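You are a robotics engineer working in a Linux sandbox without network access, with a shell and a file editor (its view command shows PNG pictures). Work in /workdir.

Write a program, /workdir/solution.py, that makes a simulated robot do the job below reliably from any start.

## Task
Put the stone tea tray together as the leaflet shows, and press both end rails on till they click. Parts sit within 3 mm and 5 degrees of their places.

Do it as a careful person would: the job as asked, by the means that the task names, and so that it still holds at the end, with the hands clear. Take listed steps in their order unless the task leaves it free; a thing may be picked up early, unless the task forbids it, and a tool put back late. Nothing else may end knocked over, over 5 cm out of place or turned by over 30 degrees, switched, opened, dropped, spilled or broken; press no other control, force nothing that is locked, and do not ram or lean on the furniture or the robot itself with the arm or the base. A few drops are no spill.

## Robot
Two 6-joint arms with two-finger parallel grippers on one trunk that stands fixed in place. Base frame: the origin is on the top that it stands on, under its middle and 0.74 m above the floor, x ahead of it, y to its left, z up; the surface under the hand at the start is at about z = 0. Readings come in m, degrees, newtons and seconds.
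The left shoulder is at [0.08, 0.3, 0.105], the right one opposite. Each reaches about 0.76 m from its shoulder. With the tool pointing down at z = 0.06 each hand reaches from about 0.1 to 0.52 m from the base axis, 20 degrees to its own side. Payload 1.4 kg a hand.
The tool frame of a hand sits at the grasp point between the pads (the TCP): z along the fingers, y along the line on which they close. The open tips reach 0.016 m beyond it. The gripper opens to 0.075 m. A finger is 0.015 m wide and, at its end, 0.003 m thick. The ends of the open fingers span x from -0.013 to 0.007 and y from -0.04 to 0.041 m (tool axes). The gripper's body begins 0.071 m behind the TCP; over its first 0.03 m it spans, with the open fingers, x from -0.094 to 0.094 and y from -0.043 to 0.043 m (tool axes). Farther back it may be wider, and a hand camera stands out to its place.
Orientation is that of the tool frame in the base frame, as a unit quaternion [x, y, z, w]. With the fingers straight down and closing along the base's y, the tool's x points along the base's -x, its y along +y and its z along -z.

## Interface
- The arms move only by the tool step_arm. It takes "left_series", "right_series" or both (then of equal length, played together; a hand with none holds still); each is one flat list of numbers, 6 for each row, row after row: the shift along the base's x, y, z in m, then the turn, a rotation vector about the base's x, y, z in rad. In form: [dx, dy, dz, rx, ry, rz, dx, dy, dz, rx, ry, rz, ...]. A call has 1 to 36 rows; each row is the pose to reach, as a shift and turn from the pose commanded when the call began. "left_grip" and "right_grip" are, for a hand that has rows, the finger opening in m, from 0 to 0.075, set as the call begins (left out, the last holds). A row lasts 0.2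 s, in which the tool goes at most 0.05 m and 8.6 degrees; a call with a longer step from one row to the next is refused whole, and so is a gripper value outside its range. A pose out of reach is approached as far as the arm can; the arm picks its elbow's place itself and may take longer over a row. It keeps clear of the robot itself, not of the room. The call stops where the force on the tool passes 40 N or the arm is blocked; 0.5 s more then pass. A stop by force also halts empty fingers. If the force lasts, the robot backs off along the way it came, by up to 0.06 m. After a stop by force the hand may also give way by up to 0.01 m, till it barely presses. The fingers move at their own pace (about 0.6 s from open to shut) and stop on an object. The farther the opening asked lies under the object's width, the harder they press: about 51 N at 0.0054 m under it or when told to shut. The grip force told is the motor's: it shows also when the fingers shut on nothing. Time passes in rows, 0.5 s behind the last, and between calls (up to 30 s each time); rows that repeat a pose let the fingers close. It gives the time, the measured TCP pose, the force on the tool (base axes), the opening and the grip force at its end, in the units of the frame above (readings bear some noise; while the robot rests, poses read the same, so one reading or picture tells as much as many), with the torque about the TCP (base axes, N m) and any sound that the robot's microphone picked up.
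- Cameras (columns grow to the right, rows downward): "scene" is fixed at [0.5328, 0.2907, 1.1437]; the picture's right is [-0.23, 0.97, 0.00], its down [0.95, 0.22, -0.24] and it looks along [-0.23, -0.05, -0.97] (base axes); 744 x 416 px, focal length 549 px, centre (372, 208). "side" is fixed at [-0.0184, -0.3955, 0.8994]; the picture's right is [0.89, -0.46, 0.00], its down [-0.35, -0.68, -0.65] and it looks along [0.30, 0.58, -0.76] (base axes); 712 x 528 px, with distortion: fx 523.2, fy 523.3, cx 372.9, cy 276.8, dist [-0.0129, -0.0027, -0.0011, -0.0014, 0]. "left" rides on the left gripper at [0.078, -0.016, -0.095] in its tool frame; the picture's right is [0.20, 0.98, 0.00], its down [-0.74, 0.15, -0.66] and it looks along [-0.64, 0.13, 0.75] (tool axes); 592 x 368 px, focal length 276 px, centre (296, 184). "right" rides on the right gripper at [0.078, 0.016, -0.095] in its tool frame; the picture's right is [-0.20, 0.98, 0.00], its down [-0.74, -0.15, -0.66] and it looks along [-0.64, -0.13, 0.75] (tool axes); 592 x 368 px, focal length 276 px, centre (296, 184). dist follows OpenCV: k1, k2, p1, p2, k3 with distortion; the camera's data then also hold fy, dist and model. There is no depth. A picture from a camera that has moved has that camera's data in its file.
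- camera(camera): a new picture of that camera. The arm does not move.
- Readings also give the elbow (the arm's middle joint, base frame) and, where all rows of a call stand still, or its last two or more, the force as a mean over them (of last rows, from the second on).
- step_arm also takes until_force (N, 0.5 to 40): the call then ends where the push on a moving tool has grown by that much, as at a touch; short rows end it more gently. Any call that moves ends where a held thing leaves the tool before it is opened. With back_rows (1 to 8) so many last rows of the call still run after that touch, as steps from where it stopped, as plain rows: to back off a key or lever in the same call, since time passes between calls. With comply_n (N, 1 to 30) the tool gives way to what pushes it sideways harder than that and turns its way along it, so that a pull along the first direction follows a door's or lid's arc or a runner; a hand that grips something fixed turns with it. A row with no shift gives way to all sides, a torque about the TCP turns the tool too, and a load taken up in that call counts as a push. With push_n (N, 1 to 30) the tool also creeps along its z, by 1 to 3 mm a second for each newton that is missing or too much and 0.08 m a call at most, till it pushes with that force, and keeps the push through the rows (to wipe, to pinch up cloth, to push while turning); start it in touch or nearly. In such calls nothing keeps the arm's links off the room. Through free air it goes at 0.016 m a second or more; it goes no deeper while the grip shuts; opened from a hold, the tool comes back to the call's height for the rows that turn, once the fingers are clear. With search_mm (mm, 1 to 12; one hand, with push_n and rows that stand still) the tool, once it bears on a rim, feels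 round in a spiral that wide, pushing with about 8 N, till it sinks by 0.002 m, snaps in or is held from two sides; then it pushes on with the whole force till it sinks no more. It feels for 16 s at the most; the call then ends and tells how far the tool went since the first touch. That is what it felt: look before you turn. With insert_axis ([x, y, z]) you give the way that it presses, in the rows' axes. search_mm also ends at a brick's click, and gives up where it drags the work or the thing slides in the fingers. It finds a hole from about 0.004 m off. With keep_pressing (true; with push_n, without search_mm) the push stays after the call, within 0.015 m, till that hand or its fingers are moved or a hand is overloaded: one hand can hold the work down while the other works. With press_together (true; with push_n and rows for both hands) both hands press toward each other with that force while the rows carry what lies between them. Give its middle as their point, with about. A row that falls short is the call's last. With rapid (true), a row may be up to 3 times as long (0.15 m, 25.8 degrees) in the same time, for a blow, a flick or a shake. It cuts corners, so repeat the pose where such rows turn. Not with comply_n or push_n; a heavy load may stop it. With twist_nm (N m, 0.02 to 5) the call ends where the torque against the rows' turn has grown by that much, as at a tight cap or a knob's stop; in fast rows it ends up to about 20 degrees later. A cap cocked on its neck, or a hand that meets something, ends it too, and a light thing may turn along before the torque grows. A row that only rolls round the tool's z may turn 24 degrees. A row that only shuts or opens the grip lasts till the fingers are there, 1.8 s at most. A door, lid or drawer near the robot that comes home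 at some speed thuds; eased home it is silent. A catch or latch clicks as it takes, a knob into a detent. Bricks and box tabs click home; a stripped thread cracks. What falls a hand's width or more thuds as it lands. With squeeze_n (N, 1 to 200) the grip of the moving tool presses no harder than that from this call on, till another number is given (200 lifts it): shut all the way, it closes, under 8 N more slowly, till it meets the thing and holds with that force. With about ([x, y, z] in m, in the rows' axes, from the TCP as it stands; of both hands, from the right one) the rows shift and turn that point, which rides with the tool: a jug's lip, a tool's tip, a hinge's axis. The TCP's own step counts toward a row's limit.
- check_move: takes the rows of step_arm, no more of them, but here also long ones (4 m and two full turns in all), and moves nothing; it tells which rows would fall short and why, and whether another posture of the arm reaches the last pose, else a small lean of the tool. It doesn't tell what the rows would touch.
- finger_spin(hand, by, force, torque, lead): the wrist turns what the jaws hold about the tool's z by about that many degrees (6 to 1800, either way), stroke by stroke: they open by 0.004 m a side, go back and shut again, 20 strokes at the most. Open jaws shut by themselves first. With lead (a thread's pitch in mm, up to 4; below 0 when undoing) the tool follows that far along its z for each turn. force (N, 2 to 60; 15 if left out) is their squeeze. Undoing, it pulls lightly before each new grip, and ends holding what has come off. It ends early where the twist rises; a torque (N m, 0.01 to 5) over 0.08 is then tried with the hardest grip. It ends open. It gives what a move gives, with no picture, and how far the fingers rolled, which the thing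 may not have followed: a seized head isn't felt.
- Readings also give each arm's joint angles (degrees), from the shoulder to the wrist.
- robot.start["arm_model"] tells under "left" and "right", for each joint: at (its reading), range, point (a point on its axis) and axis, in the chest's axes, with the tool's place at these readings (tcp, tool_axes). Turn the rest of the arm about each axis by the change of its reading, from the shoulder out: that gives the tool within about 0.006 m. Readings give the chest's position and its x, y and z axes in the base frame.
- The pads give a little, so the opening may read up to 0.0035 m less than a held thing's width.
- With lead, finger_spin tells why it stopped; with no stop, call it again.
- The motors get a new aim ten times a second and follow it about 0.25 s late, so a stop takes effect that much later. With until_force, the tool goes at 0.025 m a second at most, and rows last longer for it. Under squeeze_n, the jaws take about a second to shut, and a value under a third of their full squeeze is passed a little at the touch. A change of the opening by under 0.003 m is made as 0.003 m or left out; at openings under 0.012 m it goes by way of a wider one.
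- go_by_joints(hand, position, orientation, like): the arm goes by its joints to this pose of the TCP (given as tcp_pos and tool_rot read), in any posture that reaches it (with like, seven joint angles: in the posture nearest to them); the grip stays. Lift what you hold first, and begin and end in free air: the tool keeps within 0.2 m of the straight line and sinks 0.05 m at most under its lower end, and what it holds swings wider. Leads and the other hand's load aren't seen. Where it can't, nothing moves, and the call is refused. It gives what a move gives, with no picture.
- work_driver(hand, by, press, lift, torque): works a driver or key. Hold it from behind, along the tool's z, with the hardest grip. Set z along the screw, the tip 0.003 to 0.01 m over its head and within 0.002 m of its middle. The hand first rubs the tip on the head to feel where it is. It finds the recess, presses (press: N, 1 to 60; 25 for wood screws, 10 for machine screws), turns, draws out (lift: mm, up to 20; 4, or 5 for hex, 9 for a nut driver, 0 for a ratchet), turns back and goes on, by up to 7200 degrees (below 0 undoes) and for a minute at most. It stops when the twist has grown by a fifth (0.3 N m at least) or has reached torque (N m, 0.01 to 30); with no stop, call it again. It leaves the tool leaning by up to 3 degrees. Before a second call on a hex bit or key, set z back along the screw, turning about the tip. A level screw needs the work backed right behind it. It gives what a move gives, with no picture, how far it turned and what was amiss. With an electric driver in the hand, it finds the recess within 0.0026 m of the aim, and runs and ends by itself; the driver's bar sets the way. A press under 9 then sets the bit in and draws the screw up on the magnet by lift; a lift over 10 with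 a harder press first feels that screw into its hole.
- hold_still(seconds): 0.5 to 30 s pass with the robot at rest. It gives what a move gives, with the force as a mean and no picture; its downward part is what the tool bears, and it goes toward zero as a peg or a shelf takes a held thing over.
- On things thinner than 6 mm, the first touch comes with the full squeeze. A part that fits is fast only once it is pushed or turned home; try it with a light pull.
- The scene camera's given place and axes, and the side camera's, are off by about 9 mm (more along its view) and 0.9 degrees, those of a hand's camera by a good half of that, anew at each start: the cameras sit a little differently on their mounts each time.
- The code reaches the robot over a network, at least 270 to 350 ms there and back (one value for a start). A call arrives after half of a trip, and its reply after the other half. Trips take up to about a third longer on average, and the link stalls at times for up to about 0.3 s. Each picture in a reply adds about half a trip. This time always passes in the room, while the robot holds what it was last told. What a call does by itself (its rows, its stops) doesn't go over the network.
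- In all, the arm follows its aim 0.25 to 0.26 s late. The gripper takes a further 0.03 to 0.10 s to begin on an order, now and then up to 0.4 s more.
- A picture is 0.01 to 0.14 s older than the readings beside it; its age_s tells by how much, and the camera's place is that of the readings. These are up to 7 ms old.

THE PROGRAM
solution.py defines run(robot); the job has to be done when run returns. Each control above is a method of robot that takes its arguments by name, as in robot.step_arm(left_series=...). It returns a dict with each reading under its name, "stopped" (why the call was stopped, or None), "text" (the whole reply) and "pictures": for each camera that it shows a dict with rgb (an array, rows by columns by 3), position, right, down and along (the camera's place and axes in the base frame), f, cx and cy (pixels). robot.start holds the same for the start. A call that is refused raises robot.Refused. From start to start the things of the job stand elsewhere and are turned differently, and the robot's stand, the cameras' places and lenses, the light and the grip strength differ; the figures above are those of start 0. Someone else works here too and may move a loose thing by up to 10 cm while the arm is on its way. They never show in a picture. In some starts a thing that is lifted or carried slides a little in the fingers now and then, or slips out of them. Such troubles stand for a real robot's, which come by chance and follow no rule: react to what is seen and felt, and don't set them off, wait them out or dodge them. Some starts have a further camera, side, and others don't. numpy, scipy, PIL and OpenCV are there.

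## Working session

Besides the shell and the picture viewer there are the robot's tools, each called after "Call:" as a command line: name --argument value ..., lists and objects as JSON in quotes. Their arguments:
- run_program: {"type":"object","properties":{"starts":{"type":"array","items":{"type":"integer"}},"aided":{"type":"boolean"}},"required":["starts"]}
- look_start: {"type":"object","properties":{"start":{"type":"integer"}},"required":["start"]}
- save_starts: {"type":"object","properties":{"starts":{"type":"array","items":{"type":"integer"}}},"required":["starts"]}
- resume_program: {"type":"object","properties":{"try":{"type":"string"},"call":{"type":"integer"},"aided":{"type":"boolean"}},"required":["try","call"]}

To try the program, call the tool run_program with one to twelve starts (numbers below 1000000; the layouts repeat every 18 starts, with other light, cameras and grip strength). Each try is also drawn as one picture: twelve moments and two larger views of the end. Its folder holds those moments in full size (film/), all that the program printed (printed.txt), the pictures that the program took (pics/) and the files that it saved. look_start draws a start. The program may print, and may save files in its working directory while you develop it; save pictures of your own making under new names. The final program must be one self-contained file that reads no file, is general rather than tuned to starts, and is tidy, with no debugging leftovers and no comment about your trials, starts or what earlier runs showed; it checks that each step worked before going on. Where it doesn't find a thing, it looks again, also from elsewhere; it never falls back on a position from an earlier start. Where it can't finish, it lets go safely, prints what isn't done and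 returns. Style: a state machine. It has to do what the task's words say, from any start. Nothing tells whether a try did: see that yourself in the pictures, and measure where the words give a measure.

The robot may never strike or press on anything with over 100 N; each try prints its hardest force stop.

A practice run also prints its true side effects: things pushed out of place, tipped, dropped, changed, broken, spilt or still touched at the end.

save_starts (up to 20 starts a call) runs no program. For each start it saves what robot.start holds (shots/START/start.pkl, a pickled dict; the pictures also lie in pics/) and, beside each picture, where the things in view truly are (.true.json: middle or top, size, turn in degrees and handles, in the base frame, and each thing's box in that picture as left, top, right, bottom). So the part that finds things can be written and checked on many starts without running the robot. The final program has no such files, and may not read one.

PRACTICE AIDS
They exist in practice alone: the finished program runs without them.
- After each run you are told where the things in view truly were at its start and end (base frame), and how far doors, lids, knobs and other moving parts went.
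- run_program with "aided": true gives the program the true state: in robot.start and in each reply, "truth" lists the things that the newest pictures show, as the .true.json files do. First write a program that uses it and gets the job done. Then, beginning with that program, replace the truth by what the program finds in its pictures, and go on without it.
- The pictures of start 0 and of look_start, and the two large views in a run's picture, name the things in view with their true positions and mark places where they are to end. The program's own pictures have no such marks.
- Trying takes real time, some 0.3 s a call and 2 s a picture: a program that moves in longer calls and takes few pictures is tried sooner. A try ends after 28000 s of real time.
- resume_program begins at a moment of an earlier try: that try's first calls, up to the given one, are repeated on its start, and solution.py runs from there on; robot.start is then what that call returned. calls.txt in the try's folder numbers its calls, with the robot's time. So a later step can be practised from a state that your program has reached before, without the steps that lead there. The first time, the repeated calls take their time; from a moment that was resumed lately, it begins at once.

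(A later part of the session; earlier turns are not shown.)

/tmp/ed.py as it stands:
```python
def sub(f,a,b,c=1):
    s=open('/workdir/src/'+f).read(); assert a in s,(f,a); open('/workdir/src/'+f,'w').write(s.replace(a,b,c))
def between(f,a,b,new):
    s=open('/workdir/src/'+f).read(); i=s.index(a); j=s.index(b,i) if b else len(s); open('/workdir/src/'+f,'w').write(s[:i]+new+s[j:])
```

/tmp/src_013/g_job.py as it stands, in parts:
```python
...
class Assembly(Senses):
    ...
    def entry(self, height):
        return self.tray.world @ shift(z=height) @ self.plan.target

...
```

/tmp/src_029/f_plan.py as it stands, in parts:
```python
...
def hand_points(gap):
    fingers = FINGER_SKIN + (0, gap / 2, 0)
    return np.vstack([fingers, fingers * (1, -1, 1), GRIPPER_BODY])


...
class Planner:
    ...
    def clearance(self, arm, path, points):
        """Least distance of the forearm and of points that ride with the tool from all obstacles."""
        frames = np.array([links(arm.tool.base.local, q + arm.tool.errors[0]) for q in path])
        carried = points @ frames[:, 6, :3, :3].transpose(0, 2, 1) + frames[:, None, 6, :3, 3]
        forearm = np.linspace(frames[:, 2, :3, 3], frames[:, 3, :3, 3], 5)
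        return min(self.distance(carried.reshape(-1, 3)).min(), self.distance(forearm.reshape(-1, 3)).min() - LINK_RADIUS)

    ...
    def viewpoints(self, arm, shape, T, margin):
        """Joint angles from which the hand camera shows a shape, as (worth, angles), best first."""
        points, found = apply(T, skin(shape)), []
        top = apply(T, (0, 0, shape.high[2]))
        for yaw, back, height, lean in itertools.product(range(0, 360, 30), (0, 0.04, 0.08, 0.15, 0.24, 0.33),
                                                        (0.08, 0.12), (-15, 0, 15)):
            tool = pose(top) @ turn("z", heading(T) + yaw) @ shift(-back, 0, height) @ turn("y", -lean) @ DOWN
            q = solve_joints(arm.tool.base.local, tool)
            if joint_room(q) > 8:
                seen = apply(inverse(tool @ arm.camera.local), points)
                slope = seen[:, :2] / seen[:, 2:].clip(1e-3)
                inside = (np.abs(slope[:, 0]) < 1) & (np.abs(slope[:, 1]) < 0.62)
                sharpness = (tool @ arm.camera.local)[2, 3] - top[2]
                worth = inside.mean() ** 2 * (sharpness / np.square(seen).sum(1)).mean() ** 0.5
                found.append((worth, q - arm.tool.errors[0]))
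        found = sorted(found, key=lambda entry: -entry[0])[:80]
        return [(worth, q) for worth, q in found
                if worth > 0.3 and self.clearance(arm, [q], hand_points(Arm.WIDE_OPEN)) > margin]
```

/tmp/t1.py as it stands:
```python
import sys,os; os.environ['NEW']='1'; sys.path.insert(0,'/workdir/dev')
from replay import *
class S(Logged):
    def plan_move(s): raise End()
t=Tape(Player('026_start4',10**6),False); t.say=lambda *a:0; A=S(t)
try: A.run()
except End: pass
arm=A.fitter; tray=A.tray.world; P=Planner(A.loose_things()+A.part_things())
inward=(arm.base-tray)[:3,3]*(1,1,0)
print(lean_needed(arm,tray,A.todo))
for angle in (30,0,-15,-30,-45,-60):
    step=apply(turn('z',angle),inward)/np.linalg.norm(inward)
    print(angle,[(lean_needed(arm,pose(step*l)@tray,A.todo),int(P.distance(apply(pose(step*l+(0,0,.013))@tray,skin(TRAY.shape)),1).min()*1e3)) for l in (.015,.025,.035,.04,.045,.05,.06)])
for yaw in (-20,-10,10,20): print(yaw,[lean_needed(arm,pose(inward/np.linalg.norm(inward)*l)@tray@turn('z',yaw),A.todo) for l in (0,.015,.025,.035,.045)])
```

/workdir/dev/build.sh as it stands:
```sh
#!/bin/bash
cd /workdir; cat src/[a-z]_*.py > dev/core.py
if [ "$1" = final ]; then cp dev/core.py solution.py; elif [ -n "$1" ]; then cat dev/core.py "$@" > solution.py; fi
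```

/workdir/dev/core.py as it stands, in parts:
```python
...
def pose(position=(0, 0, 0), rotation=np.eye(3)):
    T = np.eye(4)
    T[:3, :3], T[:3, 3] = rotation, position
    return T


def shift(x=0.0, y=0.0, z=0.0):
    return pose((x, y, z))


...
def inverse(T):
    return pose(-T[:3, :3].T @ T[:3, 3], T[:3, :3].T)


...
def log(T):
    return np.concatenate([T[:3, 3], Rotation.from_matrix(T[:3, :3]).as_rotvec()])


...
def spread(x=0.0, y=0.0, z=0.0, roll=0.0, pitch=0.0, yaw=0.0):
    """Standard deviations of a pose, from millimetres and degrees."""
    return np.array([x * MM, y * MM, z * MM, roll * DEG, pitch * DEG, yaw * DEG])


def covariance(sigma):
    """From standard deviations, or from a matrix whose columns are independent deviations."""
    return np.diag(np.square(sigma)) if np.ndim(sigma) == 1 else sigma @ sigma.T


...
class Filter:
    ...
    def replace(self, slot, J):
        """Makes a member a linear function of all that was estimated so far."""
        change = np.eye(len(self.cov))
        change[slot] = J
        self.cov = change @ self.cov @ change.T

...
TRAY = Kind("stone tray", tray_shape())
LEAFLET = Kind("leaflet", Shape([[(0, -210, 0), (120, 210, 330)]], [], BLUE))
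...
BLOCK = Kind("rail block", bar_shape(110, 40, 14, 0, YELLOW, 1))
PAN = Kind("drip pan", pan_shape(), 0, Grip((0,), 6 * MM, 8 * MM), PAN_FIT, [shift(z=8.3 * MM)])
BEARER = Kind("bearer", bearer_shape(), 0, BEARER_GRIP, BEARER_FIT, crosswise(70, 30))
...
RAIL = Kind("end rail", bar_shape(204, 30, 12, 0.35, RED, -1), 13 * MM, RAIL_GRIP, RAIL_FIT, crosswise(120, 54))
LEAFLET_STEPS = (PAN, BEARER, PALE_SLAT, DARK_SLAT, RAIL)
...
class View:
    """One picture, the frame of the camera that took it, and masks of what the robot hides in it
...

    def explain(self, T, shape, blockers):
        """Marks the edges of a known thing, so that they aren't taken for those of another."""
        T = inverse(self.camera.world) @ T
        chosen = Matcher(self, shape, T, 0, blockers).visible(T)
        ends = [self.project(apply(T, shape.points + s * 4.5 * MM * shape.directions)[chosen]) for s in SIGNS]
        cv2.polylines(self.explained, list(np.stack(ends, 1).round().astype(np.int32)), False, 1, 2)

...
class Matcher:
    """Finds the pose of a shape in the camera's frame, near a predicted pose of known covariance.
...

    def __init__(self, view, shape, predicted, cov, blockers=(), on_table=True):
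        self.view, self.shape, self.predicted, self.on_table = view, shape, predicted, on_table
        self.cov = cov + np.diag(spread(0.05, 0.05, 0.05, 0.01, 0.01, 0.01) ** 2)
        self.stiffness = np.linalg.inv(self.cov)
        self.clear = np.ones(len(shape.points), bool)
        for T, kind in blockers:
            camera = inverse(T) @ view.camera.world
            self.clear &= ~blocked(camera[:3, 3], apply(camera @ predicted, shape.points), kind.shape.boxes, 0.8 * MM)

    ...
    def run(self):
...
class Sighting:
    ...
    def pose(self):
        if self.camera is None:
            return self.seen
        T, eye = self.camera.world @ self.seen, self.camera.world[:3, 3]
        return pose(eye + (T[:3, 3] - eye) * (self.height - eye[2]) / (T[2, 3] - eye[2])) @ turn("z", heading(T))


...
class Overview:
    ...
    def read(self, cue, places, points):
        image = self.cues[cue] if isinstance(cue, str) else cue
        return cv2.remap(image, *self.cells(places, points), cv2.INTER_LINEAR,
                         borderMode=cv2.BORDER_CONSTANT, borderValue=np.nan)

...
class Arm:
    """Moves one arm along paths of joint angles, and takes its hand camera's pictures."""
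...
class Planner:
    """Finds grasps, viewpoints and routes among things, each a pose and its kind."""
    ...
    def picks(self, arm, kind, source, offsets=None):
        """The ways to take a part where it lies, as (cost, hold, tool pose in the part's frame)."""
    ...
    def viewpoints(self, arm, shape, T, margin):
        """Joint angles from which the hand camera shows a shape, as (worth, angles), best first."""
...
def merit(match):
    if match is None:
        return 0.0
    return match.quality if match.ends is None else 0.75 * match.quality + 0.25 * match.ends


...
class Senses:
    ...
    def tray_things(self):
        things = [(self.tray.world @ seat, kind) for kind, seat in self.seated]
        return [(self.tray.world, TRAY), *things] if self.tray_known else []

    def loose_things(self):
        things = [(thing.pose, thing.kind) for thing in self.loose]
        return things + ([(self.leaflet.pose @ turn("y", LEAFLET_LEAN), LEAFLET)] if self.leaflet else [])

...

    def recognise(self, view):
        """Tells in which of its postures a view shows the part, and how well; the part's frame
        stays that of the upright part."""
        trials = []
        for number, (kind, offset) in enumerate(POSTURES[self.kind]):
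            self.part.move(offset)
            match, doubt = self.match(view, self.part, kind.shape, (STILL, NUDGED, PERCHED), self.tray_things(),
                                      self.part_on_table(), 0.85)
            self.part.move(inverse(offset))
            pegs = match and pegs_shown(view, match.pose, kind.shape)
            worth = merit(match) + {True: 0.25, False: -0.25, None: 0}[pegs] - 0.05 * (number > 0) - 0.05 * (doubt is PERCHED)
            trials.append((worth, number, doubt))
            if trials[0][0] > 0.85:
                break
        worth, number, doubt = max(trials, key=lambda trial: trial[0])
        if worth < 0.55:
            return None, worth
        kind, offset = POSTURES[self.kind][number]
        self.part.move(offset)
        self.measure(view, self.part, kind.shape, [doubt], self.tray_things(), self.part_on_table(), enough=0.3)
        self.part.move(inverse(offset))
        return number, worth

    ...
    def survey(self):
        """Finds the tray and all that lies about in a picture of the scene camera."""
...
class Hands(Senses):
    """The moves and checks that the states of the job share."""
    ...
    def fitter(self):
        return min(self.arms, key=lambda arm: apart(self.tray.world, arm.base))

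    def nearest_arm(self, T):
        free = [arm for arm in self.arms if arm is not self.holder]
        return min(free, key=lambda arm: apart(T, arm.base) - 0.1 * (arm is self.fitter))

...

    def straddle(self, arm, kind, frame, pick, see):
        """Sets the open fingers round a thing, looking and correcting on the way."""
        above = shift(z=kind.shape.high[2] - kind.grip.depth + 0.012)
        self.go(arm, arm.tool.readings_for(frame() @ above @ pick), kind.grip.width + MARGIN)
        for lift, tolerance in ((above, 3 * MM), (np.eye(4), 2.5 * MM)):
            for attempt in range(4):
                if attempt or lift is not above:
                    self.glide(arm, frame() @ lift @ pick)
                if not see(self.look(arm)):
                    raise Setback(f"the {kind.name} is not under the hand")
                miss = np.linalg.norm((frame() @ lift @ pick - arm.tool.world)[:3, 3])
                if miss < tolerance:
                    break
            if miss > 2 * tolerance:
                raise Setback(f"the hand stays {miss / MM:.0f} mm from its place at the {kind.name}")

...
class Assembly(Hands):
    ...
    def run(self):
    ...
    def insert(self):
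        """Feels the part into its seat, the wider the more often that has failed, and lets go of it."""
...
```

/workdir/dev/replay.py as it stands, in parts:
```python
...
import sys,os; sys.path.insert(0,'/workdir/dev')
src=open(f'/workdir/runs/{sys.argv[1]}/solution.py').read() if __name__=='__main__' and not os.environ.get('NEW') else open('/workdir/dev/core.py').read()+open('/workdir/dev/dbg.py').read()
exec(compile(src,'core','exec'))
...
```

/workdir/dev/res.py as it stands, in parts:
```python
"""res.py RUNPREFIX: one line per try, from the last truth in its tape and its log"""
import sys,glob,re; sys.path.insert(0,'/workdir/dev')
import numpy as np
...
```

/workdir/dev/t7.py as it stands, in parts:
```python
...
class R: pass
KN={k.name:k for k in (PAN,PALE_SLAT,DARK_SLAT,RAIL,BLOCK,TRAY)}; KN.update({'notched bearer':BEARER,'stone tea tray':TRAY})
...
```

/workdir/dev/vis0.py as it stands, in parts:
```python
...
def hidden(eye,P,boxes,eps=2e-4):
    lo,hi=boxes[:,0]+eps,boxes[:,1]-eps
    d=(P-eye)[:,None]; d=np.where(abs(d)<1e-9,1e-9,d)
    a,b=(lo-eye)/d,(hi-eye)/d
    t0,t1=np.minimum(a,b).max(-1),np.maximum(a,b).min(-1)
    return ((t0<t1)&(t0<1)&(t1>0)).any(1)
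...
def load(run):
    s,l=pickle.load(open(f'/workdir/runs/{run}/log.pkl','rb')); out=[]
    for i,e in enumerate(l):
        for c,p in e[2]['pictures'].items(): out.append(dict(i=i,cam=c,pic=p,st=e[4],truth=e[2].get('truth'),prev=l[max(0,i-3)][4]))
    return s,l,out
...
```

View /workdir/viz/a.png

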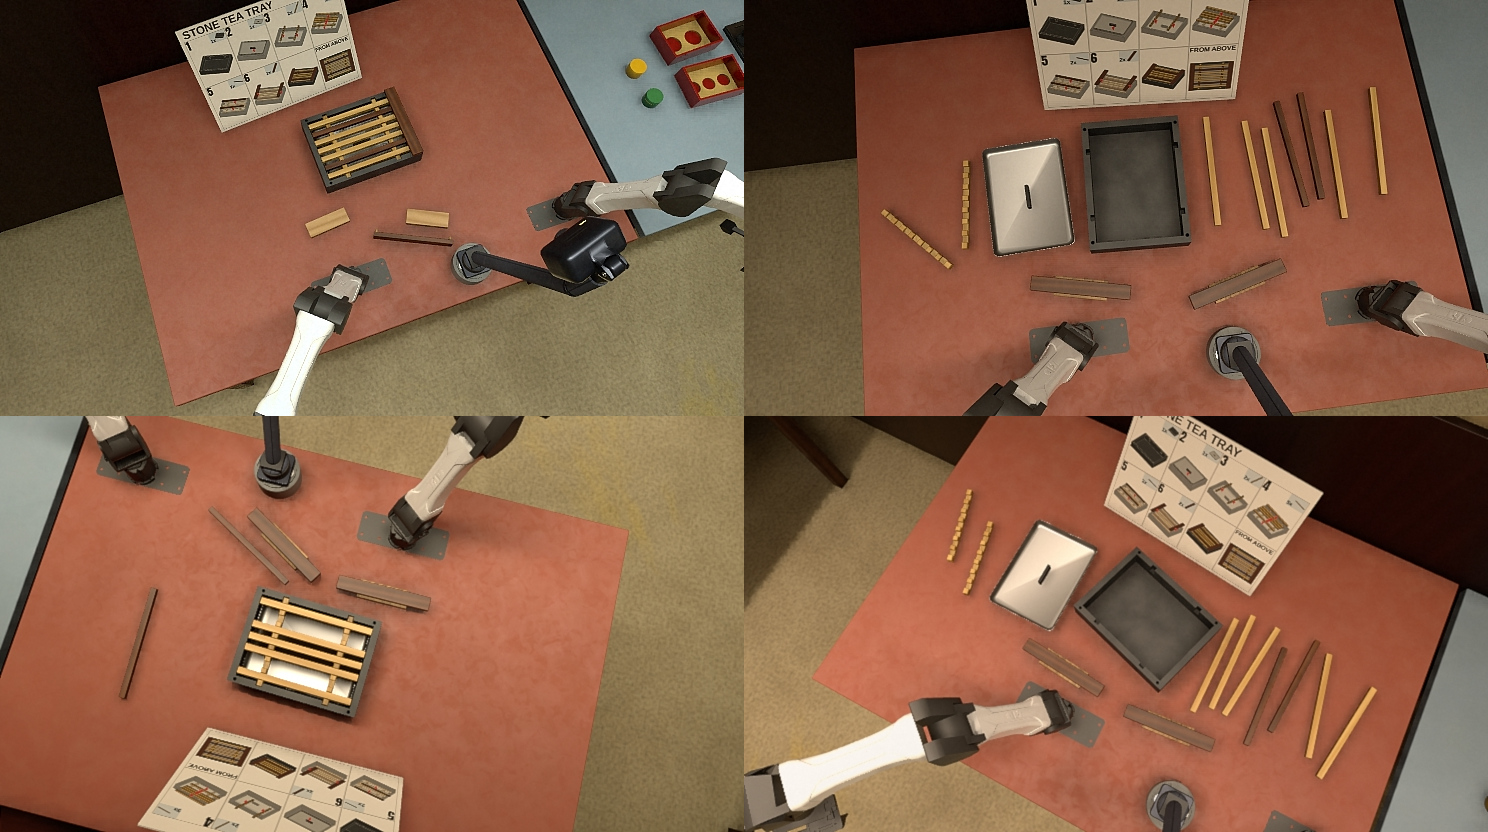

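```bash
cd /workdir && cat > /tmp/bench.py <<'EOF'
import sys,glob,pickle,re; sys.path.insert(0,'/workdir/dev')
src=open('/workdir/dev/core.py').read()
for a,b in zip(sys.argv[1::2],sys.argv[2::2]):
    assert a in src,a; src=src.replace(a,b)
exec(src)
K={k.name:k for k in (*LEAFLET_STEPS,TRAY,LEAFLET,BLOCK)}
class Cam: pass
res={}
rng=np.random.default_rng(0)
for f in sorted(glob.glob('/tmp/bench_029*.pkl')):
    for e in pickle.load(open(f,'rb')):
        if not e['upright'] or e['why']=='recognise': continue
        t=[float(x) for x in re.findall(r'-?\d+\.?\d*',e['truth'].split(']')[0])]
        if not t or np.abs(t[:2]).max()>12 or abs(t[2])>5: continue
        c=Cam(); c.world=e['cam']
        v=View(dict(rgb=cv2.imdecode(e['rgb'],1),f=e['f'],cx=e['c'][0]+.5,cy=e['c'][1]+.5),c)
        v.hidden=np.unpackbits(e['hidden'])[:v.hidden.size].reshape(v.hidden.shape)
        k=K[e['kind']]; bl=[(T,K[n]) for T,n in e['blockers']]; P=inverse(e['cam'])@e['pred']
        m=Matcher(v,k.shape,P,e['cov'],bl,e['on_table']).run()
        r=res.setdefault((e['why'],k.name),[[],[],[]]); r[0].append(merit(m))
        if m: r[2].append(np.abs(log(inverse(e['post'])@m.pose)[1])*1e3)
        if e['why']=='straddle':
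            N=P@shift(rng.uniform(-.03,.03),rng.choice([-1,1])*rng.uniform(.028,.05))
            r[1].append(merit(Matcher(v,k.shape,N,e['cov']+covariance(spread(8,3,yaw=2)),bl,e['on_table']).run()))
np.set_printoptions(precision=2,suppress=True,linewidth=200)
for k,(p,n,d) in sorted(res.items()):
    print('%-9s%-10s'%k,'%3d'%len(p),'pos',np.percentile(p,[0,3,10,50]),'neg',np.percentile(n,[50,80,90,97]) if n else '','dy',np.percentile(d,[50,95,100]))
EOF
dev/build.sh; (python3 /tmp/bench.py > /tmp/b0.txt &  python3 /tmp/bench.py "/ 200 + 0.25)" "/ 160 + 0.03)" > /tmp/b1.txt; wait); cat /tmp/b0.txt; echo; cat /tmp/b1.txt
```

```text
inspect  bearer      24 pos [0.77 0.79 0.81 0.87] neg  dy [0. 0. 0.]
inspect  dark slat   22 pos [0.72 0.79 0.85 0.91] neg  dy [0. 0. 0.]
inspect  drip pan    12 pos [0.89 0.9  0.93 0.96] neg  dy [0. 0. 0.]
inspect  end rail    20 pos [0.78 0.78 0.79 0.87] neg  dy [0. 0. 0.]
inspect  pale slat   60 pos [0.87 0.89 0.92 0.96] neg  dy [0. 0. 0.]
see_held bearer      53 pos [0.64 0.72 0.77 0.85] neg  dy [0.   0.07 0.09]
see_held dark slat   60 pos [0.66 0.7  0.82 0.89] neg  dy [0.   0.03 0.16]
see_held drip pan    71 pos [0.73 0.78 0.81 0.92] neg  dy [0.01 0.07 0.13]
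see_held end rail    49 pos [0.63 0.85 0.86 0.91] neg  dy [0.   0.05 0.08]
see_held pale slat  162 pos [0.55 0.62 0.73 0.9 ] neg  dy [0.   0.04 0.08]
straddle bearer      61 pos [0.56 0.63 0.68 0.78] neg [0.05 0.07 0.09 0.12] dy [0. 0. 0.]
straddle dark slat   96 pos [0.32 0.34 0.46 0.76] neg [0.08 0.16 0.44 0.86] dy [0.   0.21 0.75]
straddle drip pan    20 pos [0.7  0.75 0.81 0.88] neg [0.19 0.22 0.26 0.28] dy [0. 0. 0.]
straddle end rail    51 pos [0.7  0.72 0.74 0.83] neg [0.19 0.4  0.44 0.49] dy [0.   0.   0.11]
straddle pale slat  215 pos [0.52 0.58 0.64 0.78] neg [0.09 0.31 0.75 0.91] dy [0.   0.   0.02]

inspect  bearer      24 pos [0.79 0.81 0.82 0.88] neg  dy [0.01 0.07 0.08]
inspect  dark slat   22 pos [0.71 0.82 0.89 0.94] neg  dy [0.02 0.07 0.1 ]
inspect  drip pan    12 pos [0.91 0.92 0.94 0.98] neg  dy [0.02 0.05 0.05]
inspect  end rail    20 pos [0.83 0.84 0.85 0.91] neg  dy [0.01 0.05 0.06]
inspect  pale slat   60 pos [0.87 0.9  0.92 0.97] neg  dy [0.03 0.14 0.16]
see_held bearer      53 pos [0.6  0.75 0.81 0.87] neg  dy [0.02 0.08 0.1 ]
see_held dark slat   60 pos [0.72 0.78 0.85 0.92] neg  dy [0.01 0.04 0.16]
see_held drip pan    71 pos [0.76 0.8  0.83 0.94] neg  dy [0.01 0.08 0.13]
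see_held end rail    49 pos [0.64 0.88 0.9  0.94] neg  dy [0.02 0.05 0.09]
see_held pale slat  162 pos [0.57 0.66 0.75 0.92] neg  dy [0.01 0.05 0.08]
straddle bearer      61 pos [0.62 0.65 0.72 0.81] neg [0.07 0.1  0.11 0.14] dy [0.01 0.03 0.04]
straddle dark slat   96 pos [0.43 0.46 0.6  0.82] neg [0.1  0.18 0.45 0.88] dy [0.01 0.21 0.75]
straddle drip pan    20 pos [0.77 0.81 0.85 0.91] neg [0.2  0.23 0.27 0.3 ] dy [0.01 0.02 0.03]
straddle end rail    51 pos [0.79 0.8  0.82 0.89] neg [0.23 0.41 0.48 0.54] dy [0.01 0.05 0.13]
straddle pale slat  215 pos [0.57 0.62 0.7  0.82] neg [0.11 0.35 0.82 0.94] dy [0.01 0.04 0.1 ]
```

```bash
cd /workdir && (python3 /tmp/bench.py "/ 200 + 0.25)" "/ 160 + 0.03)" "0.15, RED, -1" "0.15, np.array([1,-1,0.]), -1" "0.35, RED, -1" "0.35, np.array([1,-1,0.]), -1" > /tmp/b0.txt &  python3 /tmp/bench.py "np.sqrt(colours[:, 2:-2].mean(-1) / 200 + 0.25)" "(colours[:, 2:-2].mean(-1) / 150 + 0.04)**.7" "0.15, RED, -1" "0.15, np.array([1,-1,0.]), -1" "0.35, RED, -1" "0.35, np.array([1,-1,0.]), -1" > /tmp/b1.txt; wait); grep -E "dark|rail" /tmp/b0.txt; echo; cat /tmp/b1.txt
```

```text
inspect  dark slat   22 pos [0.71 0.82 0.89 0.94] neg  dy [0.02 0.07 0.1 ]
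inspect  end rail    20 pos [0.83 0.84 0.85 0.91] neg  dy [0.01 0.05 0.06]
see_held dark slat   60 pos [0.72 0.78 0.85 0.92] neg  dy [0.01 0.04 0.16]
see_held end rail    49 pos [0.64 0.88 0.9  0.94] neg  dy [0.02 0.05 0.09]
straddle dark slat   96 pos [0.43 0.45 0.61 0.82] neg [0.11 0.18 0.47 0.88] dy [0.02 0.23 0.74]
straddle end rail    51 pos [0.79 0.8  0.82 0.89] neg [0.22 0.4  0.51 0.58] dy [0.01 0.1  0.2 ]

inspect  bearer      24 pos [0.8  0.8  0.82 0.88] neg  dy [0.02 0.1  0.14]
inspect  dark slat   22 pos [0.76 0.85 0.92 0.96] neg  dy [0.04 0.12 0.14]
inspect  drip pan    12 pos [0.79 0.82 0.9  0.99] neg  dy [0.04 0.07 0.07]
inspect  end rail    20 pos [0.87 0.87 0.88 0.92] neg  dy [0.03 0.08 0.1 ]
inspect  pale slat   60 pos [0.82 0.85 0.89 0.96] neg  dy [0.08 0.26 0.31]
see_held bearer      53 pos [0.58 0.76 0.81 0.89] neg  dy [0.03 0.09 0.11]
see_held dark slat   60 pos [0.78 0.8  0.89 0.94] neg  dy [0.02 0.06 0.16]
see_held drip pan    71 pos [0.75 0.8  0.84 0.94] neg  dy [0.01 0.08 0.13]
see_held end rail    49 pos [0.64 0.9  0.93 0.96] neg  dy [0.03 0.06 0.12]
see_held pale slat  162 pos [0.59 0.69 0.75 0.92] neg  dy [0.02 0.05 0.08]
straddle bearer      61 pos [0.64 0.65 0.75 0.83] neg [0.08 0.11 0.13 0.18] dy [0.02 0.06 0.07]
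straddle dark slat   96 pos [0.5  0.55 0.68 0.86] neg [0.13 0.26 0.53 0.92] dy [0.02 0.23 0.75]
straddle drip pan    20 pos [0.85 0.86 0.88 0.93] neg [0.2  0.28 0.29 0.32] dy [0.02 0.05 0.05]
straddle end rail    51 pos [0.83 0.85 0.87 0.92] neg [0.27 0.45 0.53 0.59] dy [0.01 0.14 0.2 ]
straddle pale slat  215 pos [0.6  0.65 0.72 0.84] neg [0.14 0.4  0.84 0.95] dy [0.02 0.06 0.16]
```

```bash
cd /workdir && sed -i "s/e\['cov'\]+covariance(spread(8,3,yaw=2))/e['cov']/; s/rng.uniform(.028,.05)/rng.uniform(.008,.05)/" /tmp/bench.py && (python3 /tmp/bench.py "np.sqrt(colours[:, 2:-2].mean(-1) / 200 + 0.25)" "(colours[:, 2:-2].mean(-1) / 150 + 0.04)**.6"  > /tmp/b0.txt &  python3 /tmp/bench.py "np.sqrt(colours[:, 2:-2].mean(-1) / 200 + 0.25)" "(colours[:, 2:-2].mean(-1) / 150 + 0.02)**.5" > /tmp/b1.txt; wait); cat /tmp/b0.txt; echo; cat /tmp/b1.txt
```

```text
inspect  bearer      24 pos [0.79 0.8  0.82 0.88] neg  dy [0.01 0.1  0.12]
inspect  dark slat   22 pos [0.71 0.82 0.9  0.95] neg  dy [0.02 0.12 0.13]
inspect  drip pan    12 pos [0.92 0.92 0.94 0.98] neg  dy [0.03 0.05 0.06]
inspect  end rail    20 pos [0.85 0.85 0.86 0.91] neg  dy [0.02 0.07 0.07]
inspect  pale slat   60 pos [0.87 0.89 0.91 0.96] neg  dy [0.05 0.19 0.23]
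see_held bearer      53 pos [0.59 0.76 0.8  0.88] neg  dy [0.03 0.09 0.11]
see_held dark slat   60 pos [0.75 0.8  0.89 0.93] neg  dy [0.01 0.05 0.16]
see_held drip pan    71 pos [0.75 0.8  0.83 0.94] neg  dy [0.01 0.09 0.13]
see_held end rail    49 pos [0.64 0.89 0.92 0.95] neg  dy [0.02 0.05 0.07]
see_held pale slat  162 pos [0.57 0.69 0.75 0.92] neg  dy [0.02 0.05 0.08]
straddle bearer      61 pos [0.62 0.64 0.73 0.82] neg [0.08 0.13 0.18 0.19] dy [0.01 0.04 0.06]
straddle dark slat   96 pos [0.46 0.49 0.64 0.84] neg [0.11 0.21 0.29 0.48] dy [0.02 0.21 0.75]
straddle drip pan    20 pos [0.78 0.81 0.86 0.92] neg [0.13 0.19 0.2  0.23] dy [0.01 0.04 0.04]
straddle end rail    51 pos [0.81 0.82 0.84 0.91] neg [0.15 0.2  0.28 0.42] dy [0.01 0.06 0.13]
straddle pale slat  215 pos [0.59 0.64 0.7  0.83] neg [0.12 0.22 0.34 0.47] dy [0.01 0.04 0.12]

inspect  bearer      24 pos [0.79 0.8  0.82 0.88] neg  dy [0.01 0.08 0.09]
inspect  dark slat   22 pos [0.71 0.82 0.89 0.94] neg  dy [0.03 0.11 0.12]
inspect  drip pan    12 pos [0.91 0.92 0.94 0.98] neg  dy [0.02 0.06 0.06]
inspect  end rail    20 pos [0.83 0.84 0.85 0.91] neg  dy [0.01 0.05 0.06]
inspect  pale slat   60 pos [0.86 0.89 0.92 0.97] neg  dy [0.04 0.15 0.17]
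see_held bearer      53 pos [0.58 0.76 0.8  0.87] neg  dy [0.02 0.08 0.11]
see_held dark slat   60 pos [0.73 0.78 0.88 0.92] neg  dy [0.01 0.05 0.16]
see_held drip pan    71 pos [0.75 0.79 0.83 0.93] neg  dy [0.01 0.08 0.13]
see_held end rail    49 pos [0.64 0.88 0.9  0.94] neg  dy [0.02 0.05 0.09]
see_held pale slat  162 pos [0.57 0.68 0.74 0.92] neg  dy [0.01 0.05 0.08]
straddle bearer      61 pos [0.62 0.63 0.72 0.81] neg [0.07 0.13 0.16 0.18] dy [0.01 0.04 0.04]
straddle dark slat   96 pos [0.44 0.47 0.61 0.83] neg [0.1  0.21 0.27 0.46] dy [0.02 0.22 0.75]
straddle drip pan    20 pos [0.8  0.82 0.85 0.91] neg [0.12 0.18 0.19 0.21] dy [0.01 0.03 0.03]
straddle end rail    51 pos [0.74 0.8  0.81 0.89] neg [0.14 0.21 0.25 0.42] dy [0.01 0.05 0.13]
straddle pale slat  215 pos [0.57 0.62 0.7  0.81] neg [0.11 0.2  0.32 0.47] dy [0.01 0.04 0.1 ]
```

```bash
cd /workdir && cat > /tmp/e1.py <<'EOF'
exec(open('/tmp/ed.py').read())
sub('c_vision.py',"np.sqrt(colours[:, 2:-2].mean(-1) / 200 + 0.25)","(colours[:, 2:-2].mean(-1) / 150 + 0.04) ** 0.6")
# viewpoints: clearance before the cut
sub('f_plan.py','''        found = sorted(found, key=lambda entry: -entry[0])[:80]
        return [(worth, q) for worth, q in found
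                if worth > 0.3 and self.clearance(arm, [q], hand_points(Arm.WIDE_OPEN)) > margin]
''','''        found.sort(key=lambda entry: -entry[0])
        clear = ((worth, q) for worth, q in found
                 if worth > 0.3 and self.clearance(arm, [q], hand_points(Arm.WIDE_OPEN)) > margin)
        return list(itertools.islice(clear, 60))
''')
EOF
python3 /tmp/e1.py; dev/build.sh; cat dev/t6.py | head -40; python3 -c "
import json;print(json.load(open('shots/14/pics/000_scene.true.json')) if 0 else '')"; ls shots/14 shots/14/pics
```

```text
from t1 import *
from truth import things
from t7 import tpose,KN,R
KINDS=(TRAY,PAN,BEARER,PALE_SLAT,DARK_SLAT,RAIL,BLOCK)
def setup(s):
    r=R(); r.start=d=pickle.load(open(f'shots/{s}/start.pkl','rb')); r.camera=lambda camera:d
    return Senses(r)
def show(o,S,cue=None):
    im=np.ascontiguousarray((255*(o.low.image[...,::-1].clip(0,255)/255)**.7).astype('u1'))
    if cue: im=cv2.cvtColor((np.nan_to_num(o.cues[cue],nan=-.05)*500+60).clip(0,255).astype('u1'),cv2.COLOR_GRAY2BGR)
    def px(P): return np.ascontiguousarray(((P[:,:2]-PLATE_ORIGIN)/PLATE_STEP)[:,::-1].round().astype(np.int32))
    for s in S:
        if s.kind is LEAFLET: cv2.polylines(im,[px(apply(s.pose,[(0,-.21,0),(0,.21,0)]))],False,(0,255,0),1); continue
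        l,h=s.kind.shape.low-.004,s.kind.shape.high+.004; P=px(apply(s.pose,[(l[0],l[1],0),(h[0],l[1],0),(h[0],h[1],0),(l[0],h[1],0)]))
        cv2.polylines(im,[P],True,[(255,255,0),(255,0,255),(0,0,255),(0,255,0),(255,0,0),(0,255,255),(255,255,255)][KINDS.index(s.kind)],1)
    return np.ascontiguousarray(im[20:300,70:730][::-1,::-1])
import core
class O2(Overview):
    def __init__(s,*a,**k): super().__init__(*a,**k); core.LASTO=s
core.Overview=O2
if __name__=='__main__':
  ims=[]; cue=os.environ.get('CUE') if (os:=__import__('os')) else None
  for s in map(int,sys.argv[1:]):
    A=setup(s); t0=time.time()
    try: A.survey()
    except Setback as e: print(s,e); continue
    t0=time.time()-t0; tr=[(KN[t['name']],tpose(t)) for t in things(s) if t['name'] in KN]; txt=''
    tt=[p for k,p in tr if k is TRAY][0]; off=A.tray.world[:2,3]-tt[:2,3]
    for k in KINDS[1:]:
        txt+=' '+k.name[:4]+':'
        for x in A.loose:
            if x.kind is k:
                e=min([np.linalg.norm(x.pose[:2,3]-off-p[:2,3]) for u,p in tr if u is k]+[1])
                txt+=' %d'%(x.score*100)+('!%d'%(e*1e3) if e>.018 else '')
    print(s,'%.0fs'%t0,'L' if A.leaflet else 'NOLEAF',txt); im=show(core.LASTO,A.loose+[A.leaflet]*bool(A.leaflet),cue); cv2.putText(im,str(s),(3,14),0,.5,(0,255,255),1); ims.append(im)
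  mont(ims[:15],'viz/a.png',2 if len(ims)<9 else 3)

shots/14:
pics
start.pkl

shots/14/pics:
000_left.json
000_left.png
000_left.true.json
000_right.json
000_right.png
000_right.true.json
000_scene.json
000_scene.png
000_scene.true.json
000_side.json
000_side.png
000_side.true.json
```

```bash
cd /workdir && cat dev/truth.py; sed -n 1,25p dev/t7.py; cat > dev/t9.py <<'EOF'
"""viewpoints and picks for each part in each layout, from the true places"""
import sys,pickle,time; sys.path.insert(0,'/workdir/dev')
from core import *
from truth import things
from t7 import tpose,KN,R
for s in map(int,sys.argv[1:]):
    r=R(); r.start=d=pickle.load(open(f'shots/{s}/start.pkl','rb')); r.camera=lambda camera:d; r.check_move=lambda **k:{'text':''}
    A=Hands(r); A.survey(); out=''
    for th in list(A.loose):
        if th.kind in (RAIL,BEARER,PAN):
            rest=[(t.pose,t.kind) for t in A.loose if t is not th]+A.loose_things()[len(A.loose):]+A.tray_things()
            P=Planner(rest); P2=Planner(rest+[(th.pose,th.kind)]); arm=A.nearest_arm(th.pose)
            n=[len(P2.viewpoints(a,th.kind.shape,th.pose,.025)) for a in A.arms]; pk=[len(P.picks(a,th.kind,th.pose)) for a in A.arms]
            out+=' | %s(%d,%d)%s v%s p%s'%(th.kind.name[:4],*(th.pose[:2,3]*1e3),arm.hand[0],n,pk)
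    print(s,A.fitter.hand[0],out,flush=True)
EOF
(python3 dev/t9.py 0 1 2 3 4 5 6 7 8 > /tmp/a.txt & python3 dev/t9.py 9 10 11 12 13 14 15 16 17 > /tmp/b.txt; wait); cat /tmp/a.txt /tmp/b.txt
```

```text
import json,glob,numpy as np
def things(s):
    out=[]
    for f in sorted(glob.glob(f'/workdir/shots/{s}/pics/*.true.json')):
        for t in json.load(open(f))['things']:
            if not any(t['name']==u['name'] and np.allclose(t['centre'],u['centre'],atol=2e-3) for u in out): out.append(t)
    return out
from t1 import *
from truth import things
class R: pass
KN={k.name:k for k in (PAN,PALE_SLAT,DARK_SLAT,RAIL,BLOCK,TRAY)}; KN.update({'notched bearer':BEARER,'stone tea tray':TRAY})
def tpose(t):
    k=KN[t['name']]; return shift(*t['centre'][:2],k.rest)@turn('z',t['yaw']+(90 if k in(BEARER,RAIL) else 0))
if __name__=='__main__':
  for s in map(int,sys.argv[1:]):
    r=R(); r.start=pickle.load(open(f'shots/{s}/start.pkl','rb')); F=Filter(); arms=[Arm(r,F,h) for h in SIDE]; T=things(s)
    loose=[(KN[t['name']],tpose(t)) for t in T if t['name'] in KN]; tray=[p for k,p in loose if k is TRAY][0]
    lf=([t for t in T if 'leaflet' in t['name']]+[dict(centre=[.67,-.2],yaw=-90)])[0]; L=shift(*lf['centre'][:2])@turn('z',lf['yaw']+90)
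    if L[0,0]<0: L=L@turn('z',180)
    L=L@shift(-.0965)@turn('y',36); main=min(arms,key=lambda a:np.linalg.norm(a.base[:2,3]-tray[:2,3])); txt=''; placed=[]; t0=time.time()
    for k in LEAFLET_STEPS:
        txt+=' '+k.name[:4]+':'
        for seat in k.seats:
            c=[e for e in loose if e[0] is k]
            if not c: txt+=' none'; continue
            e=min(c,key=lambda e:np.linalg.norm(e[1][:2,3]-main.base[:2,3])); loose=[u for u in loose if u is not e]
            P=Planner([(L,LEAFLET_BOX)]+[(p,u.shape.boxes) for u,p in loose+placed]); S=tray@seat
            pl=P.transfer(main,k,P.picks(main,k,e[1]),S,k.grip.entry+.01)
            ln=lambda pl:np.arccos(-pl.hold[2,2])/DEG
            txt+=' %.1f'%pl.cost
            if pl.cost>EASY:
                pl=P.relay(arms,k,e[1],main,S); txt+='>%s%.1f'%(pl.arm and pl.arm.hand[0],pl.cost)
0 l  | drip(336,484)l v[60, 0] p[7, 0] | bear(411,658)l v[44, 0] p[5, 0] | bear(259,617)l v[60, 0] p[10, 0] | end (149,78)l v[60, 56] p[22, 22]
1 l  | drip(370,486)l v[60, 0] p[7, 0] | bear(346,616)l v[60, 0] p[7, 0] | bear(297,739)l v[46, 0] p[4, 0] | end (231,172)l v[60, 25] p[58, 12] | end (121,450)l v[57, 2] p[21, 0]
2 l  | drip(325,485)l v[60, 0] p[7, 0] | bear(324,619)l v[60, 0] p[9, 0] | bear(436,714)l v[25, 0] p[3, 0] | end (136,40)l v[59, 60] p[28, 23] | end (128,383)l v[3, 1] p[7, 0]
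3 l  | drip(373,434)l v[60, 1] p[7, 0] | bear(418,625)l v[50, 0] p[11, 0] | bear(191,563)l v[60, 0] p[14, 0] | end (126,73)l v[60, 52] p[22, 22] | end (198,325)l v[35, 7] p[53, 1]
4 l  | drip(362,363)l v[60, 3] p[7, 0] | bear(299,555)l v[60, 0] p[7, 0] | bear(367,487)l v[60, 0] p[7, 0] | end (113,85)l v[54, 38] p[23, 21] | end (194,206)l v[53, 16] p[46, 10]
5 l  | bear(484,583)l v[43, 0] p[5, 0] | bear(262,649)l v[60, 0] p[6, 0] | end (172,60)l v[60, 60] p[30, 23] | end (217,307)l v[49, 7] p[53, 0]
6 r  | drip(396,29)r v[60, 51] p[6, 5] | bear(339,187)l v[60, 19] p[8, 3] | bear(404,-506)r v[0, 60] p[0, 7] | end (158,-116)r v[44, 60] p[18, 40] | end (184,-370)r v[4, 33] p[0, 51]
7 l  | drip(313,492)l v[60, 0] p[7, 0] | end (107,112)l v[60, 36] p[19, 18]
8 l  | drip(378,440)l v[60, 0] p[7, 0] | bear(323,557)l v[60, 0] p[8, 0] | bear(367,673)l v[50, 0] p[5, 0] | end (155,89)l v[60, 55] p[21, 21] | end (154,481)l v[60, 0] p[19, 0]
9 l  | drip(335,518)l v[60, 0] p[7, 0] | bear(304,684)l v[60, 0] p[6, 0] | bear(358,770)l v[26, 0] p[3, 0] | end (140,98)l v[60, 52] p[21, 20] | end (129,417)l v[26, 2] p[42, 0]
10 l  | drip(368,438)l v[60, 1] p[6, 0] | bear(437,697)l v[29, 0] p[3, 0] | bear(382,584)l v[60, 0] p[6, 0] | end (154,76)l v[60, 59] p[36, 21] | end (259,211)l v[60, 15] p[49, 8]
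11 l  | drip(690,318)l v[13, 0] p[0, 0] | bear(357,690)l v[46, 0] p[5, 0] | bear(409,613)l v[60, 0] p[6, 0] | end (149,90)l v[60, 55] p[35, 20]
12 l  | bear(501,570)l v[35, 0] p[4, 0] | bear(464,660)l v[29, 0] p[3, 0] | end (153,257)l v[3, 10] p[16, 5] | end (247,278)l v[60, 7] p[59, 3]
13 l  | drip(430,429)l v[60, 1] p[6, 0] | bear(459,568)l v[52, 0] p[5, 0] | bear(231,651)l v[60, 0] p[15, 0] | end (159,72)l v[60, 60] p[41, 21] | end (786,327)l v[3, 0] p[0, 0]
14 l  | bear(301,616)l v[60, 0] p[6, 0] | bear(362,504)l v[60, 0] p[7, 0] | end (118,-33)l v[31, 36] p[24, 28] | end (150,286)l v[1, 6] p[22, 4]
15 l  | drip(411,447)l v[60, 0] p[6, 0] | bear(352,651)l v[60, 0] p[5, 0] | bear(223,513)l v[60, 0] p[8, 0] | end (135,25)l v[57, 55] p[32, 25] | end (188,198)l v[58, 20] p[49, 10]
16 l  | bear(498,708)l v[20, 0] p[2, 0] | bear(355,624)l v[60, 0] p[7, 0] | end (127,95)l v[60, 45] p[21, 20] | end (628,405)l v[18, 0] p[0, 0]
17 l  | drip(371,511)l v[60, 0] p[6, 0] | bear(329,629)l v[60, 0] p[10, 0] | bear(381,753)l v[26, 0] p[6, 0] | end (156,144)l v[60, 34] p[41, 15]
```

```bash
cd /workdir && cat > /tmp/e2.py <<'EOF'
exec(open('/tmp/ed.py').read())
sub('f_plan.py','''        for yaw, back, height, lean in itertools.product(range(0, 360, 30), (0, 0.04, 0.08, 0.15, 0.24, 0.33),
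                                                        (0.08, 0.12), (-15, 0, 15)):
''','''        backs, heights, leans = (-0.05, 0, 0.04, 0.08, 0.15, 0.24, 0.33), (0.08, 0.12, 0.17), (-30, -15, 0, 15)
        for yaw, back, height, lean in itertools.product(range(0, 360, 30), backs, heights, leans):
''')
EOF
python3 /tmp/e2.py; dev/build.sh; python3 dev/t9.py 2 12 14 6 9
```

```text
2 l  | drip(325,485)l v[60, 0] p[7, 0] | bear(324,619)l v[60, 0] p[9, 0] | bear(436,714)l v[29, 0] p[3, 0] | end (136,40)l v[60, 60] p[28, 23] | end (128,383)l v[11, 1] p[7, 0]
12 l  | bear(501,570)l v[43, 0] p[4, 0] | bear(464,660)l v[35, 0] p[3, 0] | end (153,257)l v[11, 11] p[16, 5] | end (247,278)l v[60, 8] p[59, 3]
14 l  | bear(301,616)l v[60, 0] p[6, 0] | bear(362,504)l v[60, 0] p[7, 0] | end (118,-33)l v[48, 52] p[24, 28] | end (150,286)l v[6, 6] p[22, 4]
6 r  | drip(396,29)r v[60, 60] p[6, 5] | bear(339,187)l v[60, 22] p[8, 3] | bear(404,-506)r v[0, 60] p[0, 7] | end (158,-116)r v[59, 60] p[18, 40] | end (184,-370)r v[4, 60] p[0, 51]
9 l  | drip(335,518)l v[60, 0] p[7, 0] | bear(304,684)l v[60, 0] p[6, 0] | bear(358,770)l v[30, 0] p[3, 0] | end (140,98)l v[60, 60] p[21, 20] | end (129,417)l v[44, 2] p[42, 0]
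```

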